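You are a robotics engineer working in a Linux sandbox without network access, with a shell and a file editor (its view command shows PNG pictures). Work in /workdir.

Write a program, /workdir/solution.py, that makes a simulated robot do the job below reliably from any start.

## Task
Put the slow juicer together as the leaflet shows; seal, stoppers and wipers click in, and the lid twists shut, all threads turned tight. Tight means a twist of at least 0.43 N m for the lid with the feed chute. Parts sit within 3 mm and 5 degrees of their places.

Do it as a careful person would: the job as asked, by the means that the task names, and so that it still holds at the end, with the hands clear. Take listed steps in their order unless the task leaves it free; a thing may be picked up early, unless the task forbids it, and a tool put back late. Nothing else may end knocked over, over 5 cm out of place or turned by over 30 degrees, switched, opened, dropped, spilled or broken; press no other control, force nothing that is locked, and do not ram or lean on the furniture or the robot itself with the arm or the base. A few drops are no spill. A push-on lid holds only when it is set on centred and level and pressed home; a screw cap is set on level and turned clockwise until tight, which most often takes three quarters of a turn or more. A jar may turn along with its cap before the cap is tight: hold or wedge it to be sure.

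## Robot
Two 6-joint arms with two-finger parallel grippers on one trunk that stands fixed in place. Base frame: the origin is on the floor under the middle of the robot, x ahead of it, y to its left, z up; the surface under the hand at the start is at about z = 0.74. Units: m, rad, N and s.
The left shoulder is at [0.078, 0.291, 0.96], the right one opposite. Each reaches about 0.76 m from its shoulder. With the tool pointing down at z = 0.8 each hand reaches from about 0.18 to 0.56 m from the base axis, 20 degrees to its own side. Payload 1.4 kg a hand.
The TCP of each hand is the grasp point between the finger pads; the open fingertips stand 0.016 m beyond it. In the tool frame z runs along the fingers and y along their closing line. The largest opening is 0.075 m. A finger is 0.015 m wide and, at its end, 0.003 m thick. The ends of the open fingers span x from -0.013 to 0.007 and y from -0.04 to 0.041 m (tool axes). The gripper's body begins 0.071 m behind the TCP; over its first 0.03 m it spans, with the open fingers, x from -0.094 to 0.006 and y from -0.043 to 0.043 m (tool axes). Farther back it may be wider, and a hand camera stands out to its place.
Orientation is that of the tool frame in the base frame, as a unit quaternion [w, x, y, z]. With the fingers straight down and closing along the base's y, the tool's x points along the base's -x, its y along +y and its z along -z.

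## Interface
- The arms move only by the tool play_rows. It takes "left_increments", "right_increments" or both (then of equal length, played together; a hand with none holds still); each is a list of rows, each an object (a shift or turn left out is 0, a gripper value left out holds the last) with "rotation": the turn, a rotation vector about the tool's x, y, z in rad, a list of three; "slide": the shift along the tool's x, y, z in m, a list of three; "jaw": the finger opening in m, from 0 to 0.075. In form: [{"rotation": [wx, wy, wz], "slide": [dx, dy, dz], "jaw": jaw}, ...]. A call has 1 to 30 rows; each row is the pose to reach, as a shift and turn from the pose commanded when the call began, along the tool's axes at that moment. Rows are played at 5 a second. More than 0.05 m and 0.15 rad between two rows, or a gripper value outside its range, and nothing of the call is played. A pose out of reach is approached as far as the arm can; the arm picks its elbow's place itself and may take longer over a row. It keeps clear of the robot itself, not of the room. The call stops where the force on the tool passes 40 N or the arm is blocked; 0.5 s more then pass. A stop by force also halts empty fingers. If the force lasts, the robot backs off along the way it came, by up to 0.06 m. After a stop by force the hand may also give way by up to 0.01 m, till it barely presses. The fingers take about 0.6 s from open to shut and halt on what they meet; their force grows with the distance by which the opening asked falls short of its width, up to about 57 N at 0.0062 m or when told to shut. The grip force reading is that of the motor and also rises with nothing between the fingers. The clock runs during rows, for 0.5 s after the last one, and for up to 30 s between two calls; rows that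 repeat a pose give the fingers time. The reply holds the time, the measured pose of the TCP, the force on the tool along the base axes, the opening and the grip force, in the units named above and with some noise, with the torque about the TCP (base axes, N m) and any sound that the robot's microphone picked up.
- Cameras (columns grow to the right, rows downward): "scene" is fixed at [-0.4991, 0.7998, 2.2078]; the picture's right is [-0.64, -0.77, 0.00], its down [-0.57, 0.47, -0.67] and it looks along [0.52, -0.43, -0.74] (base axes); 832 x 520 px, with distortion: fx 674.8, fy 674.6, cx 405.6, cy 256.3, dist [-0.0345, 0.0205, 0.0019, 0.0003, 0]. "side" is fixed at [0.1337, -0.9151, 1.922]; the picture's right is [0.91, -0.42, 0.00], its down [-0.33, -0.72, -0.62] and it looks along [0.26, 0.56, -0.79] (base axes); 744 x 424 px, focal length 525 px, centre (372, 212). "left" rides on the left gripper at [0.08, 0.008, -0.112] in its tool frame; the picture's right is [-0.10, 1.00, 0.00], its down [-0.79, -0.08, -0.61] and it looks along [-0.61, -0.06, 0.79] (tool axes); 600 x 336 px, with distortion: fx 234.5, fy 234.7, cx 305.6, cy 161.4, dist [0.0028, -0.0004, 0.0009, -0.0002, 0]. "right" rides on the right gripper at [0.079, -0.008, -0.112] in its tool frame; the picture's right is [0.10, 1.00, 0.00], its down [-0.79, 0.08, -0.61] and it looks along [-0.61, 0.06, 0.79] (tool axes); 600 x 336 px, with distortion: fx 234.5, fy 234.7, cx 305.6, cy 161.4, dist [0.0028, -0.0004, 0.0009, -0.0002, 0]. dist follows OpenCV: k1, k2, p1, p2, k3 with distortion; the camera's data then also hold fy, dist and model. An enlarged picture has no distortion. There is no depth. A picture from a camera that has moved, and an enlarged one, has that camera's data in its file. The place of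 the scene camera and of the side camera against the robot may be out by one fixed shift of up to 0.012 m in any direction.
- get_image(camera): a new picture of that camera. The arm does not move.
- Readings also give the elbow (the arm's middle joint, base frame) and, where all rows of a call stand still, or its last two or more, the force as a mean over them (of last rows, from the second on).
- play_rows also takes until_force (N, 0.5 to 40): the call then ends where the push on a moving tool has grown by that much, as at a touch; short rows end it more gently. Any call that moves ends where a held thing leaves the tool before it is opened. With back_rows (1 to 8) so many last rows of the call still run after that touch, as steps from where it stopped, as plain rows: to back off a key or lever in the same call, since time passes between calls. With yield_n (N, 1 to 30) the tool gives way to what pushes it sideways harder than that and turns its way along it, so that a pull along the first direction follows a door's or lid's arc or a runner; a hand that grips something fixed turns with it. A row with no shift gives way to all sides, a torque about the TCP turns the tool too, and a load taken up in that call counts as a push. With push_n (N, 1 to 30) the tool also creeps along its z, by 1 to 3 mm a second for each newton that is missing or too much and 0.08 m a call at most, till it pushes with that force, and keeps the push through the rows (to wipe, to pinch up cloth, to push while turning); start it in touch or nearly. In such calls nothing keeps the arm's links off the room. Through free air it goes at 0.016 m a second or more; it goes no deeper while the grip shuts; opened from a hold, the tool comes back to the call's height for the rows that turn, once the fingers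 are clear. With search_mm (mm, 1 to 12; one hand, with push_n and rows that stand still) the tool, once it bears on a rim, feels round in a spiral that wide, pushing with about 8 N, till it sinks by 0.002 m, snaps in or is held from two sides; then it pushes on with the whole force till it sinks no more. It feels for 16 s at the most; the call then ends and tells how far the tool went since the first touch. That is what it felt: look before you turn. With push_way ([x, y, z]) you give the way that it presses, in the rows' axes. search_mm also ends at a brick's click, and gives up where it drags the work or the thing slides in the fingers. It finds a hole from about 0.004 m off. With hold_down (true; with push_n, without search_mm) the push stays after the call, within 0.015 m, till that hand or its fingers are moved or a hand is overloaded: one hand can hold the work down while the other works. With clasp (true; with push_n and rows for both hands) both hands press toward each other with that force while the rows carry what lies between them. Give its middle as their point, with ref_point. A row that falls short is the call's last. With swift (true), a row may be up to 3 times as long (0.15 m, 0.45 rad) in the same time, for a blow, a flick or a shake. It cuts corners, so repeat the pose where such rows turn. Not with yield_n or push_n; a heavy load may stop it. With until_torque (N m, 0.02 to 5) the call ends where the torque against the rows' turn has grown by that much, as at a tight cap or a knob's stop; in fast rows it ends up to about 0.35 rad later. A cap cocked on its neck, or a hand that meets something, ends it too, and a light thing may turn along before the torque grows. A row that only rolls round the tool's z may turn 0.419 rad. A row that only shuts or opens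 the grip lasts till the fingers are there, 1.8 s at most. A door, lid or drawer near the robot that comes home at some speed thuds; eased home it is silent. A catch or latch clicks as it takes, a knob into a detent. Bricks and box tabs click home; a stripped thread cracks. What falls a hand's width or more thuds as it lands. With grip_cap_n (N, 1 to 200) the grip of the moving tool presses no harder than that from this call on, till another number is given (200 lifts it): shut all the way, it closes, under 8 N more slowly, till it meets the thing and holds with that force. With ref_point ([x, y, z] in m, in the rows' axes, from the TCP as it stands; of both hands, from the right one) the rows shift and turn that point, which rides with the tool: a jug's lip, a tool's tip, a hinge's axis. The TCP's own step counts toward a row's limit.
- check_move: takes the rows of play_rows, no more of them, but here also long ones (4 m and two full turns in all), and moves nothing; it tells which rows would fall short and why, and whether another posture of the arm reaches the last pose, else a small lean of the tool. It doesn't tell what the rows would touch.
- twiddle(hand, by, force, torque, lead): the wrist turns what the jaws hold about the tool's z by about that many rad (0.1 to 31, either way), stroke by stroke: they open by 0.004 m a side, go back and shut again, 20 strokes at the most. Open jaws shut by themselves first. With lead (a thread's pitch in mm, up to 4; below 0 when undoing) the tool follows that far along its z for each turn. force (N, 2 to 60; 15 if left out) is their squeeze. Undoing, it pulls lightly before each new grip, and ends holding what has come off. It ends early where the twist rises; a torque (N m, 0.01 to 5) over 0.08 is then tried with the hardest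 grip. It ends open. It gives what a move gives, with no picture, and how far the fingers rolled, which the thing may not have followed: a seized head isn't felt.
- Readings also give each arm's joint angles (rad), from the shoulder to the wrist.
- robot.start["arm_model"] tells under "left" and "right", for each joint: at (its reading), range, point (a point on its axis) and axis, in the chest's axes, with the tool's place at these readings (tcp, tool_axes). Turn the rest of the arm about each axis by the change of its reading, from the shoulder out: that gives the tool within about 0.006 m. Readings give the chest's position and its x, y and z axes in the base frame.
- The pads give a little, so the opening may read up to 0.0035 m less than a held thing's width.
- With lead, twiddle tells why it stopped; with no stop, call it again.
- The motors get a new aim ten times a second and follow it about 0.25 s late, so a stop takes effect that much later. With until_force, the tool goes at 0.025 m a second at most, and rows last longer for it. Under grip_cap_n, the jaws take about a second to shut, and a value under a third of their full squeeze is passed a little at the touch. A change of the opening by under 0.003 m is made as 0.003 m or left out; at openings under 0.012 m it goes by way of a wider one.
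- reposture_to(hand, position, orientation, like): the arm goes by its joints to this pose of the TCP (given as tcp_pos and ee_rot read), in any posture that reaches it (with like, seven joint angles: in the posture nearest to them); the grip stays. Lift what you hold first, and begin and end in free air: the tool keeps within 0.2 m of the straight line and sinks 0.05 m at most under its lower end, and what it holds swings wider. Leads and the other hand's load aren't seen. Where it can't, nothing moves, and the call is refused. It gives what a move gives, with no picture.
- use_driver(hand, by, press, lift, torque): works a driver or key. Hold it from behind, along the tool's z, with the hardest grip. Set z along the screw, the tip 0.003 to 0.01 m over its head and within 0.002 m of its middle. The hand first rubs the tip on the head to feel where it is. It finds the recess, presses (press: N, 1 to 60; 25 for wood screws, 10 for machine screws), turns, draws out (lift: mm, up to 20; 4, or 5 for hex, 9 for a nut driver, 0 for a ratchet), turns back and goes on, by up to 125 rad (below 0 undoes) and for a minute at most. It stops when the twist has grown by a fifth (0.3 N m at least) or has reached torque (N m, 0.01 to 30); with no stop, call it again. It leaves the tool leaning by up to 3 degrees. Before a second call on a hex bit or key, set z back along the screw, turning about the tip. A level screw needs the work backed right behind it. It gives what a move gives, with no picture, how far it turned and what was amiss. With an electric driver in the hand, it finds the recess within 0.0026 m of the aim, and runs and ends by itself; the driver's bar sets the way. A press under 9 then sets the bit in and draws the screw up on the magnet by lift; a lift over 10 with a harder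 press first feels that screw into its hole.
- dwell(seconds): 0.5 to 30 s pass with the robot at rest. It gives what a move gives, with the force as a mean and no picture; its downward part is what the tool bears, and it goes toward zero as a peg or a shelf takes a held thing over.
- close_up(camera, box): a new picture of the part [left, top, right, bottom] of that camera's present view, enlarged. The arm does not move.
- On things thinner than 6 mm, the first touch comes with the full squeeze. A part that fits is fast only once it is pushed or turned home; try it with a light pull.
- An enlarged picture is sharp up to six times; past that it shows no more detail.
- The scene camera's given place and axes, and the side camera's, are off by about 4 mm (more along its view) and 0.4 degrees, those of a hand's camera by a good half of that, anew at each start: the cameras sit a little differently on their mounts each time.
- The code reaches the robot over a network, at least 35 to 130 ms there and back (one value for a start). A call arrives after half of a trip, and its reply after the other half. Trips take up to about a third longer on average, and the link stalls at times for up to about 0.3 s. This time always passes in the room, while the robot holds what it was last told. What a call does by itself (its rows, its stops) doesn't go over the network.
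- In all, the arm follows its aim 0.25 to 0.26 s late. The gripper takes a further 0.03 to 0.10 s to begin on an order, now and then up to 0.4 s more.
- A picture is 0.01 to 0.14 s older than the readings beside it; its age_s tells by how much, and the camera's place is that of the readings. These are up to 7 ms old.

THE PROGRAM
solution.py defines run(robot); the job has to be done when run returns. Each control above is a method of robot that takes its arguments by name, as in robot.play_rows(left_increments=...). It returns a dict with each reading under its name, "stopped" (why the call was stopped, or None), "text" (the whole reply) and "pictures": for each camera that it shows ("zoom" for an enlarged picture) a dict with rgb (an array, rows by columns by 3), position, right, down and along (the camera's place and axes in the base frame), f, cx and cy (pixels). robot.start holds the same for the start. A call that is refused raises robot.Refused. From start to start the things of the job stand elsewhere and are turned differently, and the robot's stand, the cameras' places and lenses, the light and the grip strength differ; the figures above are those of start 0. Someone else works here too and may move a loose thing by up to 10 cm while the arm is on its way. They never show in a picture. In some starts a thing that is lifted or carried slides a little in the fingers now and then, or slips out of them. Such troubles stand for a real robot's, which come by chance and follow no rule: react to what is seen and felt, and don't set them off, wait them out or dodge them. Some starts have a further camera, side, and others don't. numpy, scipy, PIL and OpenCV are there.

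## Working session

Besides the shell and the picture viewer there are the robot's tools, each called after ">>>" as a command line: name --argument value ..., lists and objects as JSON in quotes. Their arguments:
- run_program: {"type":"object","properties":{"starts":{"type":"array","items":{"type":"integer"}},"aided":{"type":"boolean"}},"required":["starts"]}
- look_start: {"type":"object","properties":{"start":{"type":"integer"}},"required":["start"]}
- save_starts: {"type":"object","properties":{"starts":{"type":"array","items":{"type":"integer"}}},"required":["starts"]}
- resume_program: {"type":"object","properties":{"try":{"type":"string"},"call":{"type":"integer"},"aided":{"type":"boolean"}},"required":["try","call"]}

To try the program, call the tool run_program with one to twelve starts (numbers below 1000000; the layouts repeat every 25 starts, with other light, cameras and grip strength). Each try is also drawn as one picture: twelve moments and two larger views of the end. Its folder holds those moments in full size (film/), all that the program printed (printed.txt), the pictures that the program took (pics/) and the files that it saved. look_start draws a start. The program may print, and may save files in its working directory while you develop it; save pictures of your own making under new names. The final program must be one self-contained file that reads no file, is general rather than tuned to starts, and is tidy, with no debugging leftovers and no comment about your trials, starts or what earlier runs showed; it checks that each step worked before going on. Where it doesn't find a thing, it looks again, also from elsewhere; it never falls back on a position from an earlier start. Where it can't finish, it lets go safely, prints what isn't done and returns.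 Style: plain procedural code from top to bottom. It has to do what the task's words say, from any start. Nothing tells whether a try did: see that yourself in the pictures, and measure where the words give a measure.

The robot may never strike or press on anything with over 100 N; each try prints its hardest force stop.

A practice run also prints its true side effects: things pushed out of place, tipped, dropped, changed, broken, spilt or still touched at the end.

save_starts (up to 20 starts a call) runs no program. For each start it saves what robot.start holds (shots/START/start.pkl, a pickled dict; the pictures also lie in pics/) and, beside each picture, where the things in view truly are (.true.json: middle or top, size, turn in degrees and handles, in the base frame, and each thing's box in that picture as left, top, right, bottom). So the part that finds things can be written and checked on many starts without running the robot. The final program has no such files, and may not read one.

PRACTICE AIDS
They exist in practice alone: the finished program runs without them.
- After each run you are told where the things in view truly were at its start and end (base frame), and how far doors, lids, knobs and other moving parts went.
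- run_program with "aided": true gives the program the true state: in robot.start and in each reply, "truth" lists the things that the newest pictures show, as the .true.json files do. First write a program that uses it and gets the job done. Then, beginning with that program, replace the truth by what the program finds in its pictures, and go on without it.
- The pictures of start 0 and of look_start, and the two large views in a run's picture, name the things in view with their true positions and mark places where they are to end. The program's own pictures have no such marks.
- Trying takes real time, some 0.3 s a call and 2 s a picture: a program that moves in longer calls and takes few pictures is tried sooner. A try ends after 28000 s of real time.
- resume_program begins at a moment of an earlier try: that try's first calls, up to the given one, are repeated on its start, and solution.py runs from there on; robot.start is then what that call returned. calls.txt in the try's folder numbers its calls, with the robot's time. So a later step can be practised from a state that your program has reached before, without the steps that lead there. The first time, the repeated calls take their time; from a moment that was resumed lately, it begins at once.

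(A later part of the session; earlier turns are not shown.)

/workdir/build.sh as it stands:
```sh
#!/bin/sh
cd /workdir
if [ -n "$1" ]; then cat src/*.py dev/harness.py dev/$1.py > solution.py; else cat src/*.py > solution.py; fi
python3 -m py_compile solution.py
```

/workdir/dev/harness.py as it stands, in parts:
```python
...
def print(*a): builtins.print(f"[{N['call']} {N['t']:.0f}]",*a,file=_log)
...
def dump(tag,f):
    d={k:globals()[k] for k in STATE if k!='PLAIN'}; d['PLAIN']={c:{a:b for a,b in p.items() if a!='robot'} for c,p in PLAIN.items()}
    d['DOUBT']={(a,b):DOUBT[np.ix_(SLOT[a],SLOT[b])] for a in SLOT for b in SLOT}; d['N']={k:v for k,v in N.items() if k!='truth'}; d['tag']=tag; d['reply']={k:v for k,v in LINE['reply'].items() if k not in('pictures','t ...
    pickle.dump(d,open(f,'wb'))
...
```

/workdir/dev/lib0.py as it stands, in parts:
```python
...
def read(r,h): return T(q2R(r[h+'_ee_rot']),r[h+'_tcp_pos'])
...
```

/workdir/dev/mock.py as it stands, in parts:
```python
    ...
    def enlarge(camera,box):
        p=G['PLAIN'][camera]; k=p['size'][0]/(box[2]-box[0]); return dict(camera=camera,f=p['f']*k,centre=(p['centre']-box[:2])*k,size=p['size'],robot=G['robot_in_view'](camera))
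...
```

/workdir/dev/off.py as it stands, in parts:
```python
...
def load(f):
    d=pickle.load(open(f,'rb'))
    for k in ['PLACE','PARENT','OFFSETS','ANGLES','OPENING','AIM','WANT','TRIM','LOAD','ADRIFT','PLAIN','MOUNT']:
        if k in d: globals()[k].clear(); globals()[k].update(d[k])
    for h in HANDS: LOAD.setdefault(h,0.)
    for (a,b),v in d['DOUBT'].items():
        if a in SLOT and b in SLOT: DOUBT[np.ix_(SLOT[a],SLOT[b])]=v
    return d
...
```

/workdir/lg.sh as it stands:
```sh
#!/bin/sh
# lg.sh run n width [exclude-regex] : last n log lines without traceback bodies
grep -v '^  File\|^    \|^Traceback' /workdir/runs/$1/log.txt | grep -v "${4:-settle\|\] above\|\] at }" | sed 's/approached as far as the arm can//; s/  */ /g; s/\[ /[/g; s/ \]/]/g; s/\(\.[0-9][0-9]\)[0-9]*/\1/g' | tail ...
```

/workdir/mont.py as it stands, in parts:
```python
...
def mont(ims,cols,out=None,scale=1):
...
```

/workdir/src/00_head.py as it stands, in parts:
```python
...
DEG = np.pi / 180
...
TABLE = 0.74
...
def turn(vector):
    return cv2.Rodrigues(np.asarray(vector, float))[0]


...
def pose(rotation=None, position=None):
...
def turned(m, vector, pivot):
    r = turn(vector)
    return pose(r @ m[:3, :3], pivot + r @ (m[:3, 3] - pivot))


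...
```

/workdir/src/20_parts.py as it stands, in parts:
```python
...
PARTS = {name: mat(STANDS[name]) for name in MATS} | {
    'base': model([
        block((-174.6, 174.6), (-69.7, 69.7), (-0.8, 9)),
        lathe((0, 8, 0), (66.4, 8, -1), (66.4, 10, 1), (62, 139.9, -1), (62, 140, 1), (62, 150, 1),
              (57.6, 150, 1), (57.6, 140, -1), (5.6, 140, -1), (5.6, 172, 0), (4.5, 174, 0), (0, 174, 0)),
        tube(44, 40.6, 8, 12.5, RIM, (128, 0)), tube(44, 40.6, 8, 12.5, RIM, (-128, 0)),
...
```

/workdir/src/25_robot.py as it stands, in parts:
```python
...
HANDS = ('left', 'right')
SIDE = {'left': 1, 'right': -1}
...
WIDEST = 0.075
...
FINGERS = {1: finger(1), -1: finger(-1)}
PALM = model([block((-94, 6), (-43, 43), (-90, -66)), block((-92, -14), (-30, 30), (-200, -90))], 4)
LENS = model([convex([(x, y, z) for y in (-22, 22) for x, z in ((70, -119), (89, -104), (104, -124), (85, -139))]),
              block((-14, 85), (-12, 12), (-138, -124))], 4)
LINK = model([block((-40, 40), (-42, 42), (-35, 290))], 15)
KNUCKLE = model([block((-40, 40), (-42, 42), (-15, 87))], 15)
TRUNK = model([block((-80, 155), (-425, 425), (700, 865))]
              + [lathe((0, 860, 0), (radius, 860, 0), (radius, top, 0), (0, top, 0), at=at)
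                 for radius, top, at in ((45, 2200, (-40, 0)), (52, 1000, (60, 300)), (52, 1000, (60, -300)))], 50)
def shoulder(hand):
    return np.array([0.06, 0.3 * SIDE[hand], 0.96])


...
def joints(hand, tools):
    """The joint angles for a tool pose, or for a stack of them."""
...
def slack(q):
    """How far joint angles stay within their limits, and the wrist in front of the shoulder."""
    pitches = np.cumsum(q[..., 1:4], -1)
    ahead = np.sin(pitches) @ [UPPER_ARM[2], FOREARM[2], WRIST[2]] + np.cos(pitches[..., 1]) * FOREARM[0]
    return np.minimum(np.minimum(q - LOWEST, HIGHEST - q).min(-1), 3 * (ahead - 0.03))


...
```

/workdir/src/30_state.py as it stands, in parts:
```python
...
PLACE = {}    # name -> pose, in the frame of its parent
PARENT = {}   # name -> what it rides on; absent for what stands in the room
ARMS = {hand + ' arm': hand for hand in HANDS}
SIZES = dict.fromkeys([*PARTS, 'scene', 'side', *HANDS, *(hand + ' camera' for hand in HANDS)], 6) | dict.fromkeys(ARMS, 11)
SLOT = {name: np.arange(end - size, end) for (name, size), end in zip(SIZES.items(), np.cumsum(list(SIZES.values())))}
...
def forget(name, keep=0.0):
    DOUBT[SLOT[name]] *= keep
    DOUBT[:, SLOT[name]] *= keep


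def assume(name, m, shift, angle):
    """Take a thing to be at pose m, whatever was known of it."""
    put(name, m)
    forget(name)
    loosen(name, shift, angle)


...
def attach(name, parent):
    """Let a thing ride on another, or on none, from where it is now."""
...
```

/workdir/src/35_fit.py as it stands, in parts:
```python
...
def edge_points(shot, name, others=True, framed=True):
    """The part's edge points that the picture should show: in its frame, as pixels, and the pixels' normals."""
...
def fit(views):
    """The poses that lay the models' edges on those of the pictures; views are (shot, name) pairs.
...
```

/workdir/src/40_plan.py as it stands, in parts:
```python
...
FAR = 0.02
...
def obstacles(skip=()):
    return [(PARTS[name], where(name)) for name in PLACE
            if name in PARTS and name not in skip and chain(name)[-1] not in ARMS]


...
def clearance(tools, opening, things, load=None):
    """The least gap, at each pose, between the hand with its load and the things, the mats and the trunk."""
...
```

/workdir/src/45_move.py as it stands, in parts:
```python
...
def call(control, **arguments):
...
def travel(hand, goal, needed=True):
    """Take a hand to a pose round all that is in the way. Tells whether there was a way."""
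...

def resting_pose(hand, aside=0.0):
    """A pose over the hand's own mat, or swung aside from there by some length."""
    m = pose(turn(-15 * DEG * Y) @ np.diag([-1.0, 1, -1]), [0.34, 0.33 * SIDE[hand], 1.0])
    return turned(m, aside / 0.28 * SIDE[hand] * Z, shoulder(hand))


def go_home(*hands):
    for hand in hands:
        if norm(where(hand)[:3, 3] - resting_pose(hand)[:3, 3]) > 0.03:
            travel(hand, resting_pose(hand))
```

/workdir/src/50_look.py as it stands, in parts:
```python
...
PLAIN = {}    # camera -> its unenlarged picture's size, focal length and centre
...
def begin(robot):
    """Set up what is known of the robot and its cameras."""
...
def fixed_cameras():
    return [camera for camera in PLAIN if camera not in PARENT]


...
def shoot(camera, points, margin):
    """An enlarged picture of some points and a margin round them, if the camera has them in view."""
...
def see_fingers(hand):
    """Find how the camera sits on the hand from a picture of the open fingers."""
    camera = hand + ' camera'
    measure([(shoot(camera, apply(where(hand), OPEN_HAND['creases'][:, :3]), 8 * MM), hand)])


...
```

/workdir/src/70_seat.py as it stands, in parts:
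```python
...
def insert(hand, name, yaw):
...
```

>>> resume_program --try "032_start1" --call 807

```text
start 1: the program ran to its end; ended at 1288 s after 74 calls; force stops 0; side effects: none; picture: runs/033_start1/film.png
truly, at the start (base frame, m): juicer motor base middle [0.465, 0.019, 0.827], turned -22.0 degrees; juice beaker middle [0.392, -0.248, 0.795], turned -120.0 degrees; foam sieve middle [0.323, -0.373, 0.762], turned -89.0 degrees; pulp cup middle [0.428, -0.357, 0.8], turned -89.0 degrees; cleaning brush middle [0.255, -0.287, 0.765], turned 1.0 degrees; juicing drum middle [0.582, 0.387, 0.786], turned 74.0 degrees; wiper frame middle [0.38, 0.455, 0.77], turned -90.0 degrees; steel strainer middle [0.364, 0.305, 0.777], turned 100.0 degrees; auger middle [0.633, -0.508, 0.771], turned 25.0 degrees; feed funnel middle [0.647, -0.381, 0.763], turned 7.0 degrees; food pusher middle [0.313, -0.498, 0.797], turned 19.0 degrees; shaft seal middle [0.269, 0.509, 0.76], turned 106.0 degrees; juice stopper middle [0.416, 0.205, 0.753], turned -170.0 degrees; pulp stopper middle [0.252, 0.201, 0.754], turned 68.0 degrees; silicone wiper middle [0.257, 0.31, 0.775], turned -90.0 degrees; silicone wiper middle [0.257, 0.255, 0.775], turned -90.0 degrees
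truly, at the end (base frame, m): juicer motor base middle [0.305, -0.011, 0.827], turned -93.0 degrees; juice beaker middle [0.307, 0.117, 0.797], turned -50.0 degrees; foam sieve middle [0.305, 0.117, 0.839], turned 91.0 degrees; pulp cup middle [0.296, -0.138, 0.802], turned -46.0 degrees; cleaning brush middle [0.251, -0.085, 0.813], turned 157.0 degrees; juicing drum middle [0.309, -0.011, 0.918], turned -94.0 degrees; wiper frame middle [0.303, -0.01, 0.917], turned -96.0 degrees; steel strainer middle [0.302, -0.009, 0.924], turned 66.0 degrees; auger middle [0.302, -0.01, 0.93], turned 106.0 degrees; feed funnel middle [0.302, -0.01, 1.027], turned 77.0 degrees; food pusher middle [0.302, -0.01, 1.011], turned 108.0 degrees; pulp stopper middle [0.297, -0.105, 0.927], turned -86.0 degrees; lid with the feed chute middle [0.303, -0.01, 0.984], turned 75.0 degrees; white draining board middle [0.427, -0.352, 0.749], turned -89.0 degrees; white draining board middle [0.425, 0.37, 0.751], turned -90.0 degrees
```

```bash
cd /workdir && ./lg.sh 033_start1 50 170
```

```text
[807 1178] RESTORED T 1178.0 1178.0 [array([0. , 0.2, 0.4]), array([-0.1, 0. , -0.1])]
[807 1178] direct funnel 1.49
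[807 1178] PART funnel right seat True tilts [30. 41.] [0.3 -0.01 1.01] [0.01 -0. 1.]
[811 1183] ov148 ri funnel:0.61[-0.1 0. 0.1]
[813 1186] ov149 ri funnel:0.59[-0. -0. 0.]
[815 1189] ov150 ri funnel:0.60[-0. 0. 0.]
[819 1199] width 2.7 2.9 52.4
[821 1201] ov151 ri funnel:0.60[1.4 0.2 1.3]
[830 1212] ov152 ri,le,sc,si funnel:0.72[0.3 0.3 0.1] lid:0.62[0. -0.1 0.]
[833 1216] ov153 ri,le funnel:0.70[-0.7 0.7 0.2] lid:0.58[0. -0. -0.]
[833 1216] gate h 14.1 off [-1.72 1.61] rot [-0.12 0.2 0.92] sd 0.15
[836 1219] ov154 ri,le funnel:0.71[-0.3 0.1 -0.3] lid:0.60[0. -0. -0.]
[836 1219] gate h 12.7 off [-1.2 0.94] rot [-0.14 0.52 -0.54] sd 0.15
[837 1222] peck [0. 0.] h 6.8 off [-0.94 -0.03] rot [-0.48 0.78 -0.04]
[838 1225] peck [0. 0.] h -0.4 off [-1.11 0.64] rot [0.05 0.32 -0.06]
[842 1229] ov155 ri,le funnel:0.76[0.1 -0.7 1.1] lid:0.66[-0. -0. -0.]
[842 1229] SET funnel [-1.29 -0.05 0.55] [-0.17 -0.09 -0.06] 0.75 True
[848 1240] CHECKPOINT funnel call 848
[848 1240] direct pusher 1.68
[848 1240] PART pusher right seat True tilts [39. 39.] [0.3 -0.01 0.96] [0.01 -0. 1.]
[852 1244] ov156 ri pusher:0.73[0. -0. -0.]
[854 1247] ov157 ri pusher:0.70[0. -0. -0.]
[856 1252] width 27.8 26.3 52.2
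[858 1254] ov158 ri pusher:0.69[-0.1 0.7 -0.7]
[867 1264] ov159 ri,le,sc,si pusher:0.71[-0.5 -0.1 -0.2] funnel:0.87[-0.9 -0.9 0.4]
[870 1268] ov160 ri,le pusher:0.62[-0.4 0.5 -0.4] funnel:0.81[0. -0. -0.]
[870 1268] gate h 63.1 off [0.54 0.83] rot [0.14 0.32 -0.83] sd 0.14
[871 1271] peck [0. 0.] h 54.9 off [-1.6 1.02] rot [0.37 1.01 -0.02]
[872 1276] peck [0. 0.] h -1.3 off [-0.43 0.61] rot [0.07 0.13 0.17]
[876 1280] ov161 ri,le pusher:0.68[0.8 0.6 1.5] funnel:0.76[0. 0. 0.]
[876 1280] SET pusher [0.36 -0.04 0.16] [0.05 0.03 -0.07] 0.68 True
[881 1288] CHECKPOINT pusher call 881
[881 1288] END real 396 cpu 6
```

View /workdir/runs/033_start1/film.png

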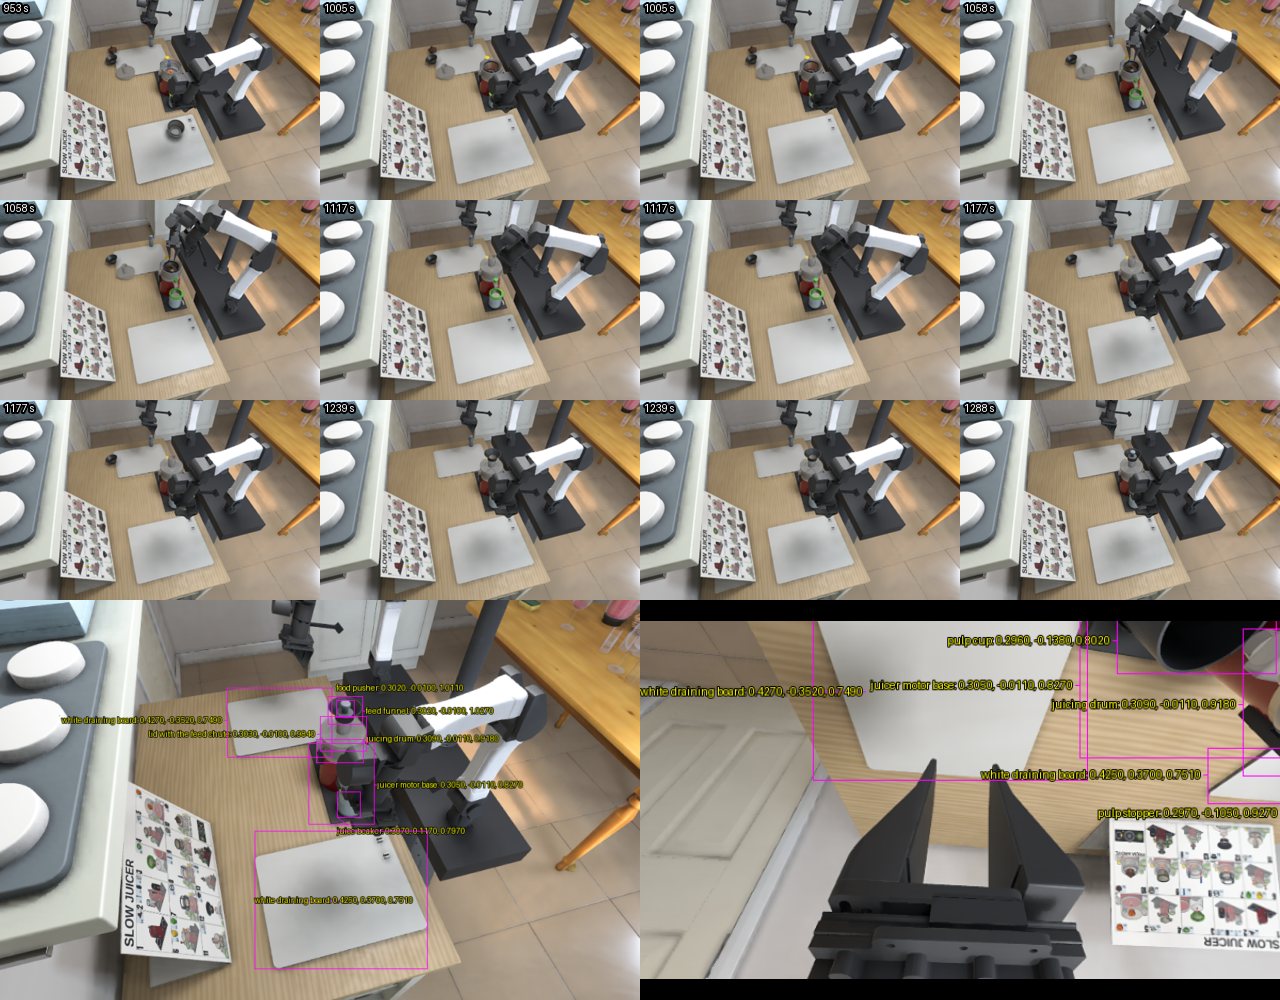

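View /workdir/v/leaf.png

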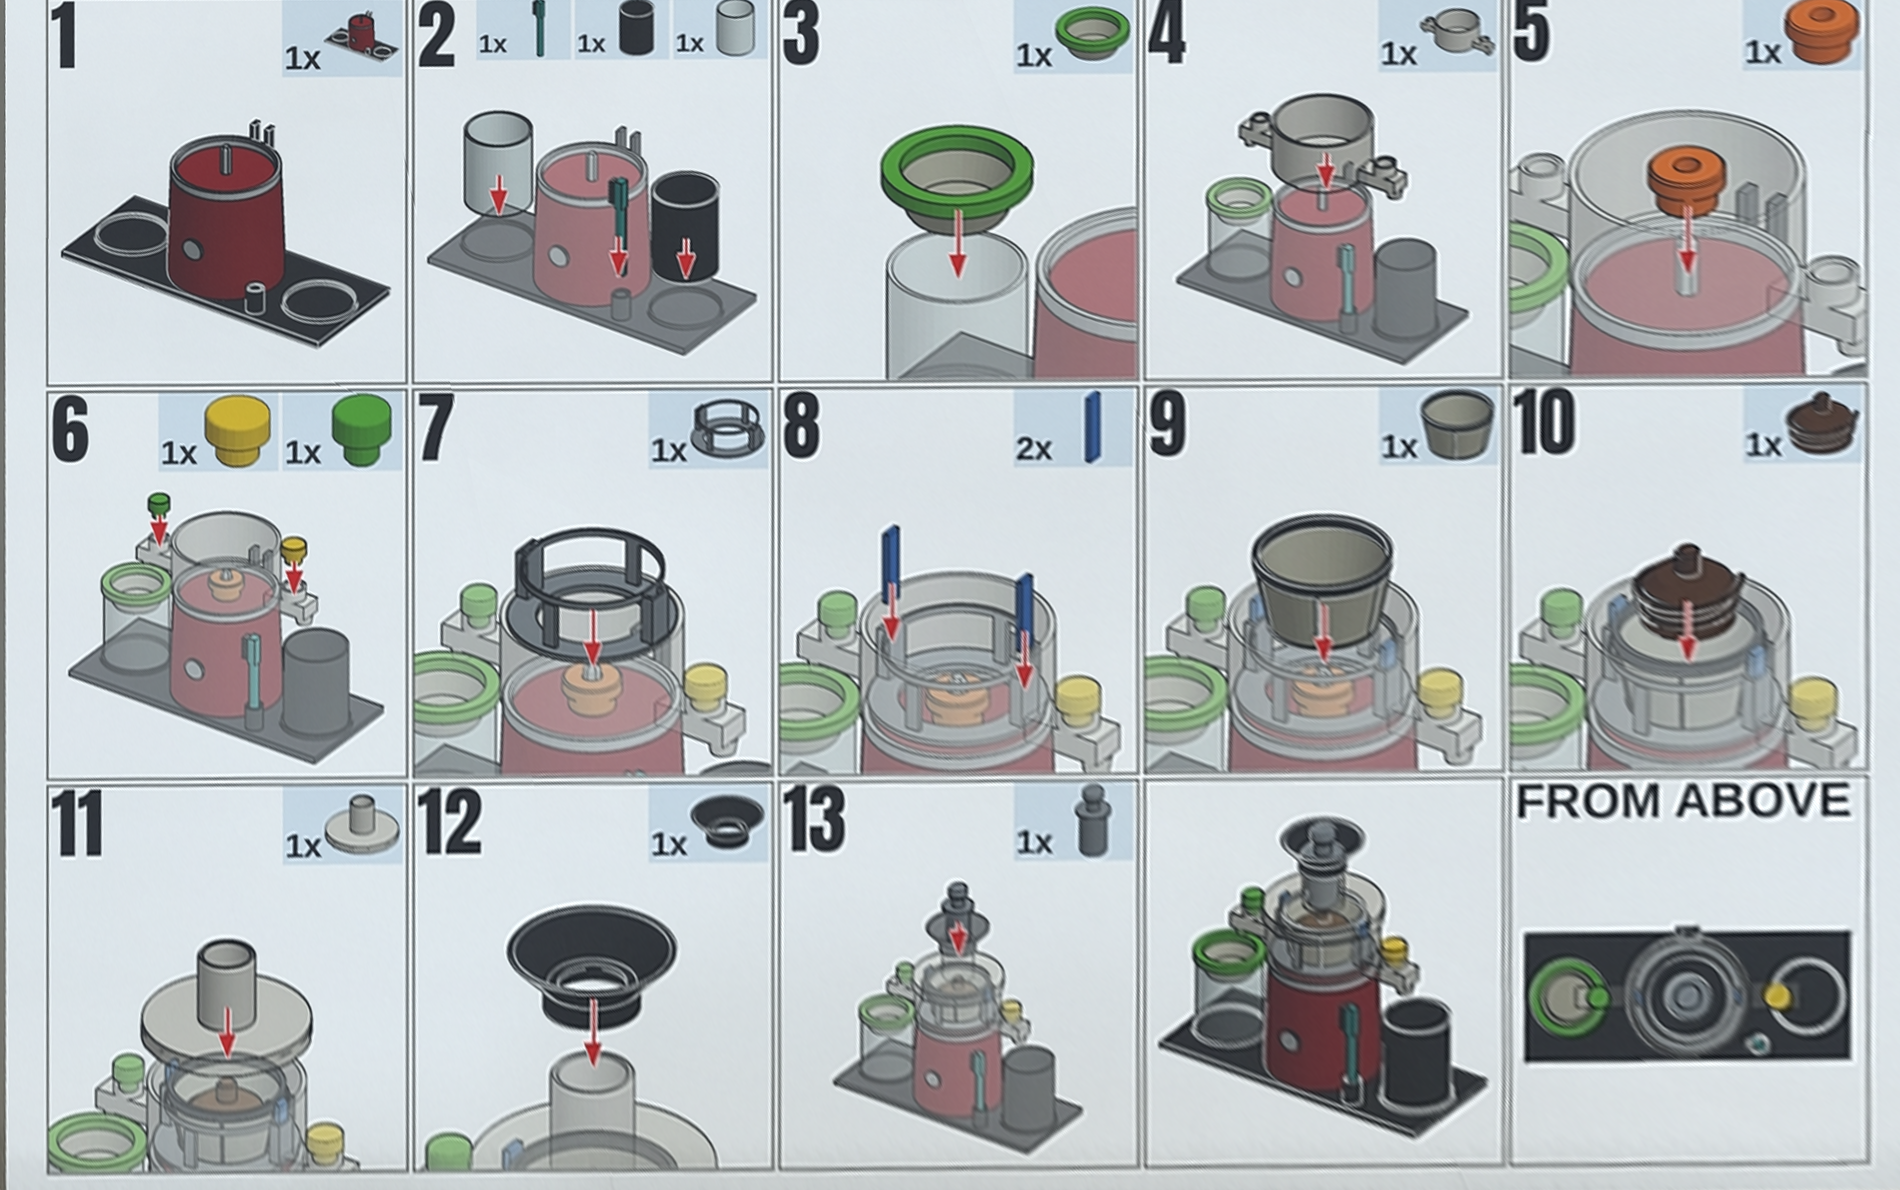

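```bash
cd /workdir && sed -n '/def sweep/,$p' old/30_fit_v1.py | head -70; cat dev/e_survey.py; cat mont.py
```

```text
def sweep(shot, name, m):
    """How well the part's outline agrees with the picture when it is moved from m over a patch of the table."""
    PLACE[name] = m
    camera = where(shot['camera'])
    pixel, depth = project(shot, middle(name))
    scale = shot['f'] / max(depth, 0.05)
    if depth < 0.1 or (np.abs(pixel - shot['size'] / 2) > shot['size'] / 2 + 0.02 * scale).any():
        return np.zeros(len(GRID))
    points, _, normals = edge_points(shot, name, others=False, framed=False)
    pick = np.linspace(0, len(points) - 1, 70).astype(int)
    p = apply(inverse(camera) @ m, points[pick]).astype(np.float32) + (GRID @ camera[:3, :3]).astype(np.float32)[:, None]
    shrink = int(np.clip(round(2.5 * MM * scale), 1, 6))
    at = p[..., :2] / p[..., 2:] * (shot['f'] / shrink) + ((shot['centre'] + 0.5) / shrink - 0.5).astype(np.float32)
    return agreement(shot, at, normals[pick], shrink)
def run(robot):
    init(robot); out={'start':robot.start,'fixed':[],'hand':[]}
    seen={}
    def note(r):
        for t in r['truth']: seen[(t['name'],tuple(t['centre']))]=t
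    note(robot.start)
    def both(x,y,z,az,tilt,roll=0):
        P={h:jpath(h,T(tool(s*az,tilt,s*roll),[x,s*y,z])) for h,s in(('left',1),('right',-1))}
        return play({h:p+[p[-1]]*3 for h,p in P.items()})
    def strip(r): return {k:v for k,v in r.items() if k not in('pictures','truth','text')}
    def fixed(tag):
        for c in('scene','side'):
            if c not in robot.start['pictures']: continue
            p=robot.start['pictures'][c]; H,W=p['rgb'].shape[:2]
            uv=proj(p,[[x,y,z] for x in(0.19,0.85) for y in(-0.68,0.62) for z in(0.74,0.86)])
            b=[int(max(0,uv[:,0].min())),int(max(0,uv[:,1].min())),int(min(W,uv[:,0].max())),int(min(H,uv[:,1].max()))]
            z=max(1.0,min(3,1.0/(p['f']/np.linalg.norm(p['position']-[0.45,0,0.76])/1000)))
            out['fixed'].append((tag,c,mosaic(c,b,z),strip(S.last))); note(LOG[-1][2])
    for k,ps in enumerate([(0.27,0.36,0.98,0,-8),(0.47,0.40,0.97,10,14),(0.30,0.15,1.02,-35,10),(0.44,0.17,1.0,25,25),(0.40,0.52,0.97,-35,22),(0.27,0.45,1.04,5,25)]):
        both(*ps); r=call('dwell',seconds=0.5)
        for h in SH:
            out['hand'].append((k,h,[snap(h,b) for b in([10,0,310,168],[290,0,590,168],[150,100,450,268])],strip(r))); note(LOG[-1][2])
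        if k==2: fixed('in')
    both(0.10,0.56,1.0,80,0); fixed('out')
    out['truth']=list(seen.values()); out['zoom']=[]
    for t in out['truth']:
        for c in('scene','side'):
            if c in robot.start['pictures'] and t['size'][0]>0.04: out['zoom'].append((t,c,zoom_at(c,t['centre'],6 if t['size'][0]<0.3 else 3.5)))
    pickle.dump(out,open('survey.pkl','wb'))
import sys,cv2,numpy as np
def mont(ims,cols,out=None,scale=1):
    ims=[cv2.resize(i,None,fx=scale,fy=scale,interpolation=cv2.INTER_AREA if scale<1 else cv2.INTER_CUBIC) if scale!=1 else i for i in ims]
    h=max(i.shape[0] for i in ims); w=max(i.shape[1] for i in ims)
    rows=(len(ims)+cols-1)//cols
    M=np.zeros((rows*h,cols*w,3),np.uint8)
    for k,i in enumerate(ims):
        if i.ndim==2: i=cv2.cvtColor(i,cv2.COLOR_GRAY2BGR)
        M[k//cols*h:k//cols*h+i.shape[0],k%cols*w:k%cols*w+i.shape[1]]=i
    if out: cv2.imwrite(out,M)
    return M
if __name__=='__main__':
    out,cols,scale=sys.argv[1],int(sys.argv[2]),float(sys.argv[3])
    ims=[]
    for f in sys.argv[4:]:
        i=cv2.imread(f); cv2.putText(i,f[-28:],(5,18),0,0.6,(0,255,255),2); ims.append(i)
    mont(ims,cols,out,scale)
```

```bash
cd /workdir && cat > /tmp/a.py <<'E'
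import pickle,cv2,numpy as np,sys
sys.path.insert(0,'/workdir'); from mont import mont
d=pickle.load(open('runs/009_start5/survey.pkl','rb'))
ims=[]
for k,h,ps,r in d['hand']:
    if k in(0,1,2,5):
        im=np.hstack([ps[0]['rgb'][:,:580],ps[1]['rgb'][:,20:]])[::-1,::-1,::-1].copy(); cv2.putText(im,f'{k} {h}',(5,20),0,0.7,(255,0,255),2); ims.append(im)
mont(ims,2,'v/a.png',0.7)
print([(t,c,len(m) if type(m) in(list,tuple) else m.keys()) for t,c,m,_ in d['fixed']])
for s in range(20):
    p=pickle.load(open(f'shots/{s}/start.pkl','rb')); print(s,[(c,np.round(p['pictures'][c]['position'],2).tolist(),round(p['pictures'][c]['f'])) for c in('scene','side')],np.round(p['left_tcp_pos'],2),np.round(p['right_tcp_pos'],2))
E
python3 /tmp/a.py
```

```text
[('in', 'scene', dict_keys(['position', 'right', 'down', 'along', 'f', 'cx', 'cy', 'age_s', 'rgb'])), ('in', 'side', dict_keys(['position', 'right', 'down', 'along', 'f', 'cx', 'cy', 'age_s', 'rgb'])), ('out', 'scene', dict_keys(['position', 'right', 'down', 'along', 'f', 'cx', 'cy', 'age_s', 'rgb'])), ('out', 'side', dict_keys(['position', 'right', 'down', 'along', 'f', 'cx', 'cy', 'age_s', 'rgb']))]
0 [('scene', [-0.5, 0.8, 2.21], 675), ('side', [0.13, -0.92, 1.92], 525)] [0.3  0.15 1.01] [ 0.27 -0.45  1.01]
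1 [('scene', [0.59, 0.73, 1.68], 469), ('side', [-0.37, -1.27, 1.95], 582)] [0.3  0.14 1.01] [ 0.26 -0.09  1.01]
2 [('scene', [0.7, 0.73, 1.5], 474), ('side', [-0.25, 1.31, 1.89], 582)] [0.28 0.44 1.01] [ 0.24 -0.49  1.01]
3 [('scene', [-0.18, -1.17, 2.12], 675), ('side', [0.67, -0.74, 1.63], 410)] [0.3  0.14 1.01] [ 0.28 -0.44  1.01]
4 [('scene', [-0.14, -0.72, 2.05], 664), ('side', [0.64, 0.53, 1.78], 352)] [0.27 0.08 1.01] [ 0.28 -0.18  1.01]
5 [('scene', [0.3, 0.78, 2.11], 539), ('side', [0.78, -0.88, 1.53], 432)] [0.24 0.48 1.01] [ 0.28 -0.44  1.01]
6 [('scene', [0.13, -1.13, 2.28], 675), ('side', [0.26, 0.53, 1.75], 419)] [0.27 0.46 1.01] [ 0.26 -0.47  1.01]
7 [('scene', [-0.21, 0.7, 2.02], 570), ('side', [-0.05, -0.88, 1.99], 491)] [0.29 0.17 1.01] [ 0.28 -0.44  1.01]
8 [('scene', [-0.4, 0.77, 1.84], 675), ('side', [0.81, -1.13, 1.76], 582)] [0.3  0.15 1.01] [ 0.28 -0.43  1.01]
9 [('scene', [0.02, -0.81, 2.03], 597), ('side', [0.63, 0.61, 1.76], 364)] [0.27 0.46 1.01] [ 0.26 -0.47  1.01]
10 [('scene', [-0.47, -1.08, 2.17], 675), ('side', [0.15, -0.86, 1.58], 451)] [0.31 0.24 1.01] [ 0.27 -0.06  1.01]
11 [('scene', [0.53, 0.76, 1.47], 488), ('side', [0.52, -1.23, 1.65], 582)] [0.27 0.07 1.01] [ 0.25 -0.48  1.02]
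12 [('scene', [-0.17, 0.51, 2.09], 610), ('side', [0.2, -1.04, 1.83], 582)] [0.3  0.14 1.01] [ 0.27 -0.45  1.01]
13 [('scene', [0.12, -0.89, 1.46], 564), ('side', [0.82, -0.81, 1.46], 402)] [0.3  0.14 1.02] [ 0.3  -0.14  1.01]
14 [('scene', [0.41, 0.77, 1.73], 437), ('side', [-0.24, -0.99, 2.27], 582)] [0.25 0.48 1.01] [ 0.28 -0.44  1.01]
15 [('scene', [0.06, 0.82, 1.5], 472), ('side', [0.55, -0.9, 1.5], 470)] [0.29 0.17 1.01] [ 0.27 -0.45  1.01]
16 [('scene', [0.63, 0.73, 1.64], 468), ('side', [-0.27, 1.07, 2.13], 582)] [0.31 0.13 1.01] [ 0.26 -0.47  1.01]
17 [('scene', [-0.23, 1.12, 2.22], 675), ('side', [-0.4, -1.08, 2.22], 582)] [0.3  0.14 1.01] [ 0.26 -0.46  1.01]
18 [('scene', [-0.22, -1.12, 2.18], 675), ('side', [0.72, -0.99, 1.91], 545)] [0.3  0.16 1.01] [ 0.28 -0.43  1.01]
19 [('scene', [-0.18, 1.15, 2.24], 675), ('side', [0.33, 1.08, 1.9], 514)] [0.33 0.28 1.01] [ 0.29 -0.42  1.01]
```

View /workdir/v/a.png

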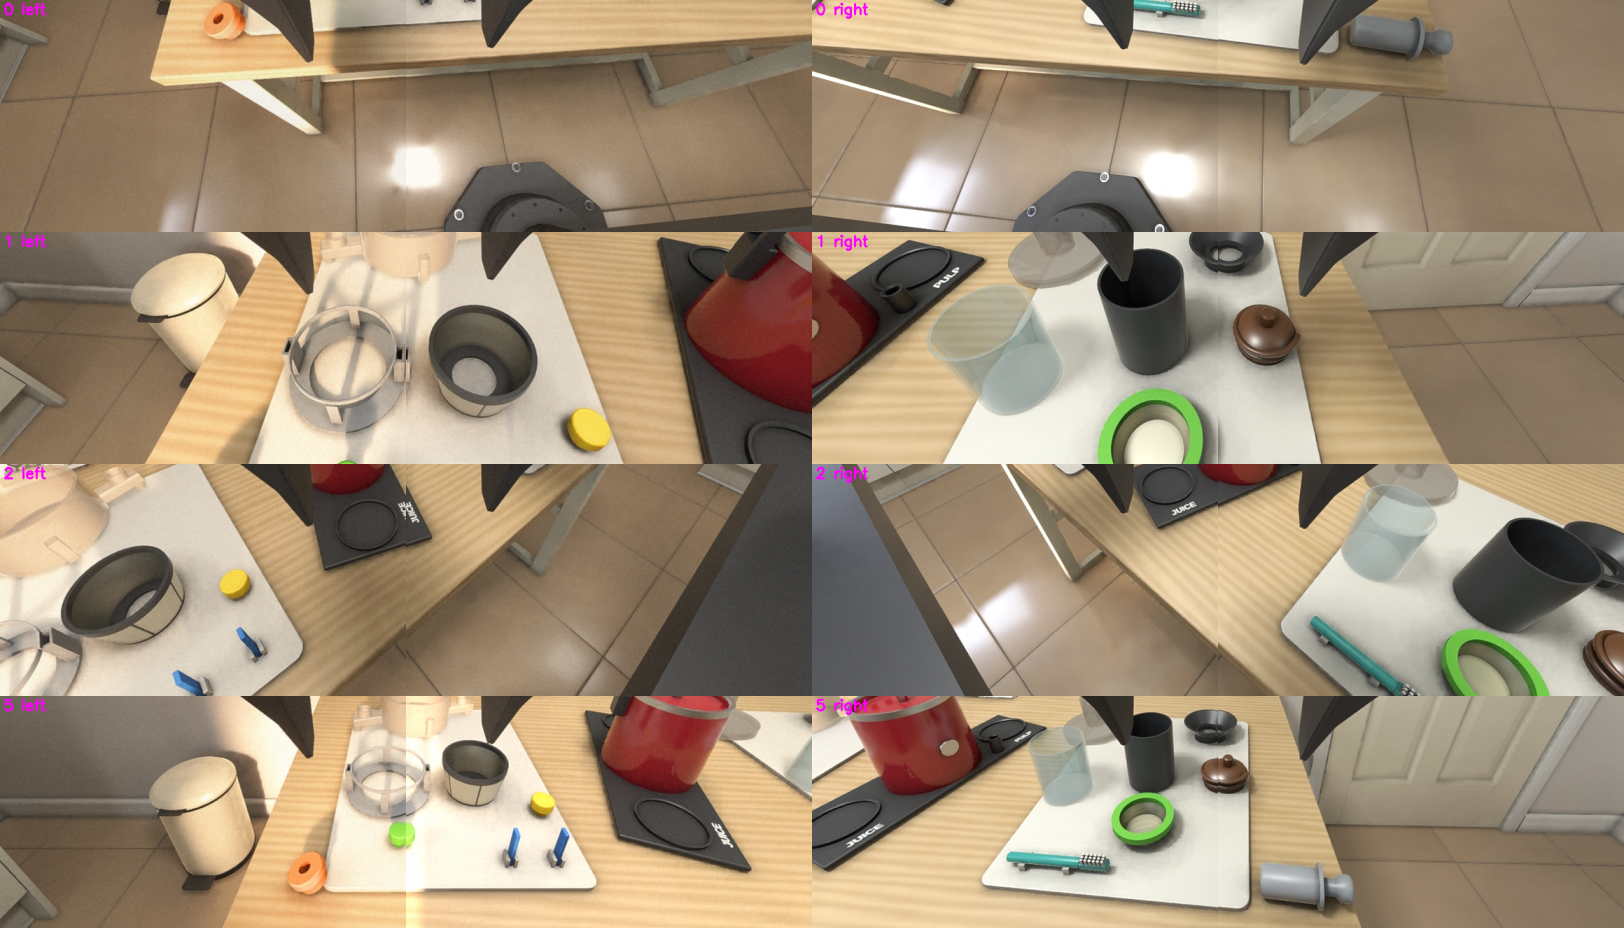

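```bash
cd /workdir && python3 - <<'E'
import re
p='src/30_state.py'; s=open(p).read()
s=s.replace("""SIZES = dict.fromkeys([*PARTS, 'scene', 'side', *HANDS, *(hand + ' camera' for hand in HANDS)], 6) | dict.fromkeys(ARMS, 11)""",
"""VIEWS = {hand: [f'{hand} view {k}' for k in range(5)] for hand in HANDS}   # where a hand's camera has been
SIZES = dict.fromkeys([*PARTS, 'scene', 'side', *HANDS, 'left camera', 'right camera', *VIEWS['left'], *VIEWS['right']], 6)
SIZES |= dict.fromkeys(ARMS, 11)""")
open(p,'w').write(s)
E
cat > /tmp/a.py <<'E'
exec(open('/workdir/dev/off.py').read())
def tp(hand,x,y,z,az,tilt):
    R=turn(SIDE[hand]*az*DEG*Z)@turn(-tilt*DEG*Y)@np.diag([-1.,1,-1])
    return pose(R,np.array([x,SIDE[hand]*y,z])-R@[0.08,0,-0.112])
for p in [(0.17,0.36,1.16,0,0),(0.19,0.36,1.14,0,0),(0.19,0.36,1.16,0,5),(0.15,0.40,1.15,0,22),(0.15,0.42,1.18,-10,22),(0.36,0.42,1.10,0,20),(0.36,0.40,1.14,5,20),(0.28,0.08,1.15,45,15),(0.30,0.12,1.14,35,15),(0.28,0.12,1.14,25,18),(0.30,0.58,1.12,-50,20),(0.28,0.56,1.14,-35,20),(0.26,0.56,1.14,-30,20),(0.2,0.2,1.14,-30,20),(0.22,0.15,1.14,-20,8)]:
    m=tp('left',*p); q=joints('left',m); print(p,m[:3,3],(q/DEG).round(),round(slack(q),2))
E
python3 /tmp/a.py
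```

```text
(0.17, 0.36, 1.16, 0, 0) [0.25 0.36 1.05] [14. -5. 94. 91. -0. 14.] -0.06
(0.19, 0.36, 1.14, 0, 0) [0.27 0.36 1.03] [13. -2. 95. 86. -0. 13.] 0.03
(0.19, 0.36, 1.16, 0, 5) [0.28 0.36 1.06] [14. -2. 89. 89.  1. 14.] -0.01
(0.15, 0.4, 1.15, 0, 22) [0.27 0.4  1.08] [ 28. -14.  95.  80.  10.  27.] 0.14
(0.15, 0.42, 1.18, -10, 22) [0.26 0.4  1.11] [ 29. -11.  84.  89.  14.  37.] -0.02
(0.36, 0.42, 1.1, 0, 20) [0.47 0.42 1.02] [17. 30. 57. 74.  6. 16.] 0.24
(0.36, 0.4, 1.14, 5, 20) [0.47 0.41 1.06] [15. 34. 40. 86.  3. 10.] 0.03
(0.28, 0.08, 1.15, 45, 15) [0.36 0.16 1.06] [-26.  15.  67.  93. -14. -71.] -0.09
(0.3, 0.12, 1.14, 35, 15) [0.39 0.18 1.05] [-20.  17.  66.  87. -12. -54.] 0.01
(0.28, 0.12, 1.14, 25, 18) [0.38 0.17 1.06] [-24.  15.  68.  84. -13. -47.] 0.06
(0.3, 0.58, 1.12, -50, 20) [0.37 0.49 1.04] [34. 24. 60. 94. 20. 84.] -0.1
(0.28, 0.56, 1.14, -35, 20) [0.37 0.49 1.06] [34. 23. 56. 93. 19. 68.] -0.09
(0.26, 0.56, 1.14, -30, 20) [0.36 0.5  1.06] [37. 20. 60. 91. 18. 65.] -0.05
(0.2, 0.2, 1.14, -30, 20) [0.3  0.14 1.06] [-34.  -3.  89.  75.  -1.  -3.] 0.23
(0.22, 0.15, 1.14, -20, 8) [0.31 0.12 1.04] [-35.  12.  77.  84.  -2. -15.] 0.07
```

```bash
cd /workdir && sed -i 's/for k in range(5)\] for hand in HANDS}   # where/for k in range(6)] for hand in HANDS}   # where/' src/30_state.py && python3 - <<'E'
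p='src/45_move.py'; s=open(p).read()
s=s.replace('''def resting_pose(hand, aside=0.0):
    """A pose over the hand's own mat, or swung aside from there by some length."""
    m = pose(turn(-15 * DEG * Y) @ np.diag([-1.0, 1, -1]), [0.34, 0.33 * SIDE[hand], 1.0])
    return turned(m, aside / 0.28 * SIDE[hand] * Z, shoulder(hand))
''','''def hovering(hand, x, y, z, outward, tilt):
    """A pose with the fingers down and tilted ahead; y and the turn outward count toward the hand's own side."""
    rotation = turn(SIDE[hand] * outward * DEG * Z) @ turn(-tilt * DEG * Y) @ np.diag([-1.0, 1, -1])
    return pose(rotation, [x, SIDE[hand] * y, z])


def resting_pose(hand, aside=0.0):
    """A pose over the hand's own mat, or swung aside from there by some length."""
    return turned(hovering(hand, 0.34, 0.33, 1.0, 0, 15), aside / 0.28 * SIDE[hand] * Z, shoulder(hand))
''')
open(p,'w').write(s)
E
cat > src/55_find.py <<'E'

# ---------------------------------------------------------------- finding the parts

TOUR = [(0.30, 0.14, 1.05, -30, 20), (0.38, 0.17, 1.03, 25, 18), (0.47, 0.42, 1.02, 0, 20),
        (0.37, 0.49, 1.0, -35, 22), (0.27, 0.40, 1.07, 0, 22), (0.27, 0.36, 1.0, 0, 0)]


def table_shots(camera):
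    """Enlarged pictures of the whole table from a fixed camera."""
    patch = np.array(list(itertools.product((-0.17, 0.17), (-0.23, 0.23), (0, 0.06))))
    return [shoot(camera, patch + [x, y, TABLE], 0.02) for x in (0.35, 0.65) for y in (-0.43, 0, 0.43)]


def tour(hand):
    """Pictures of the hand's side of the table from several places, each of which is remembered."""
    shots, camera = [], hand + ' camera'
    width, height = PLAIN[camera]['size'] / 2
    for view, stop in zip(VIEWS[hand], TOUR):
        goal = hovering(hand, *stop)
        if clearance([goal], WIDEST, obstacles()) >= FAR and travel(hand, goal, needed=False):
            call('dwell', seconds=0.5)
            shots += [dict(enlarge(camera, [left, 0, left + width, height]), camera=view) for left in (0, width / 2, width)]
            PARENT[view], PLACE[view] = camera, np.eye(4)
            forget(view)
            attach(view, None)
    return shots


def best_guess(name, guesses, shots):
    """Try poses of a part, each with its doubt, on some pictures; keep the one that suits best and give its support."""
    results = []
    for m, shift, angle in guesses:
        assume(name, m, shift, angle)
        views = [(shot, name) for shot in shots if len(edge_points(shot, name)[0]) >= 12]
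        if views:
            result = fit(views)
            results.append((result['support'].mean(), len(results), result['where'][name]))
    support, _, m = max(results, default=(0, 0, guesses[0][0]))
    assume(name, m, 1.5, 3)
    return support
E
cat > dev/m6.py <<'E'
def save_shots(shots,f):
    def solid(p): return [k for k,v in dict(TRUNK=TRUNK,PALM=PALM,LENS=LENS,LINK=LINK,KNUCKLE=KNUCKLE,F1=FINGERS[1],F2=FINGERS[-1]).items() if v is p][0]
    pickle.dump([dict(camera=s['camera'],f=s['f'],centre=s['centre'],tag=s.get('tag'),robot=[(solid(p),m,g) for p,m,g in s['robot']],jpg=cv2.imencode('.jpg',s['rgb'][...,::-1],[1,98,cv2.IMWRITE_JPEG_SAMPLING_FACTOR,cv2.IMWRITE_JPEG_SAMPLING_FACTOR_444])[1]) for s in shots if s],open(f,'wb'))
@guard
def run(robot):
    begin(robot)
    for h in HANDS: see_fingers(h)
    shots=[dict(s,tag='start') for c in fixed_cameras() for s in table_shots(c) if s]
    for h in HANDS: travel(h,resting_pose(h,0.35))
    shots+=[dict(s,tag='parked') for c in fixed_cameras() for s in table_shots(c) if s]
    for h in HANDS:
        shots+=tour(h); go_home(h)
    os.makedirs('/workdir/tours',exist_ok=True)
    save_shots(shots,f'/workdir/tours/{START}_shots.pkl'); dump('tour',f'/workdir/tours/{START}_state.pkl')
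    print(len(shots),fixed_cameras())
E
./build.sh m6 && python3 dev/mock.py 0 2>&1 | tail -3; tail -5 /tmp/mock/000_start0/log.txt | cut -c1-200
```

```text
FAILED KeyError: 'rgb'
0 sim 52 calls 46 cpu 1 limit 0
  File "solution.py", line 2097, in save_shots
    pickle.dump([dict(camera=s['camera'],f=s['f'],centre=s['centre'],tag=s.get('tag'),robot=[(solid(p),m,g) for p,m,g in s['robot']],jpg=cv2.imencode('.jpg',s['rgb'][...,::-1],[1,98,cv2.IMWRITE_JPEG_S
                                                                                                                                                             ~^^^^^^^
KeyError: 'rgb'
[46 52] END real 1 cpu 2
```

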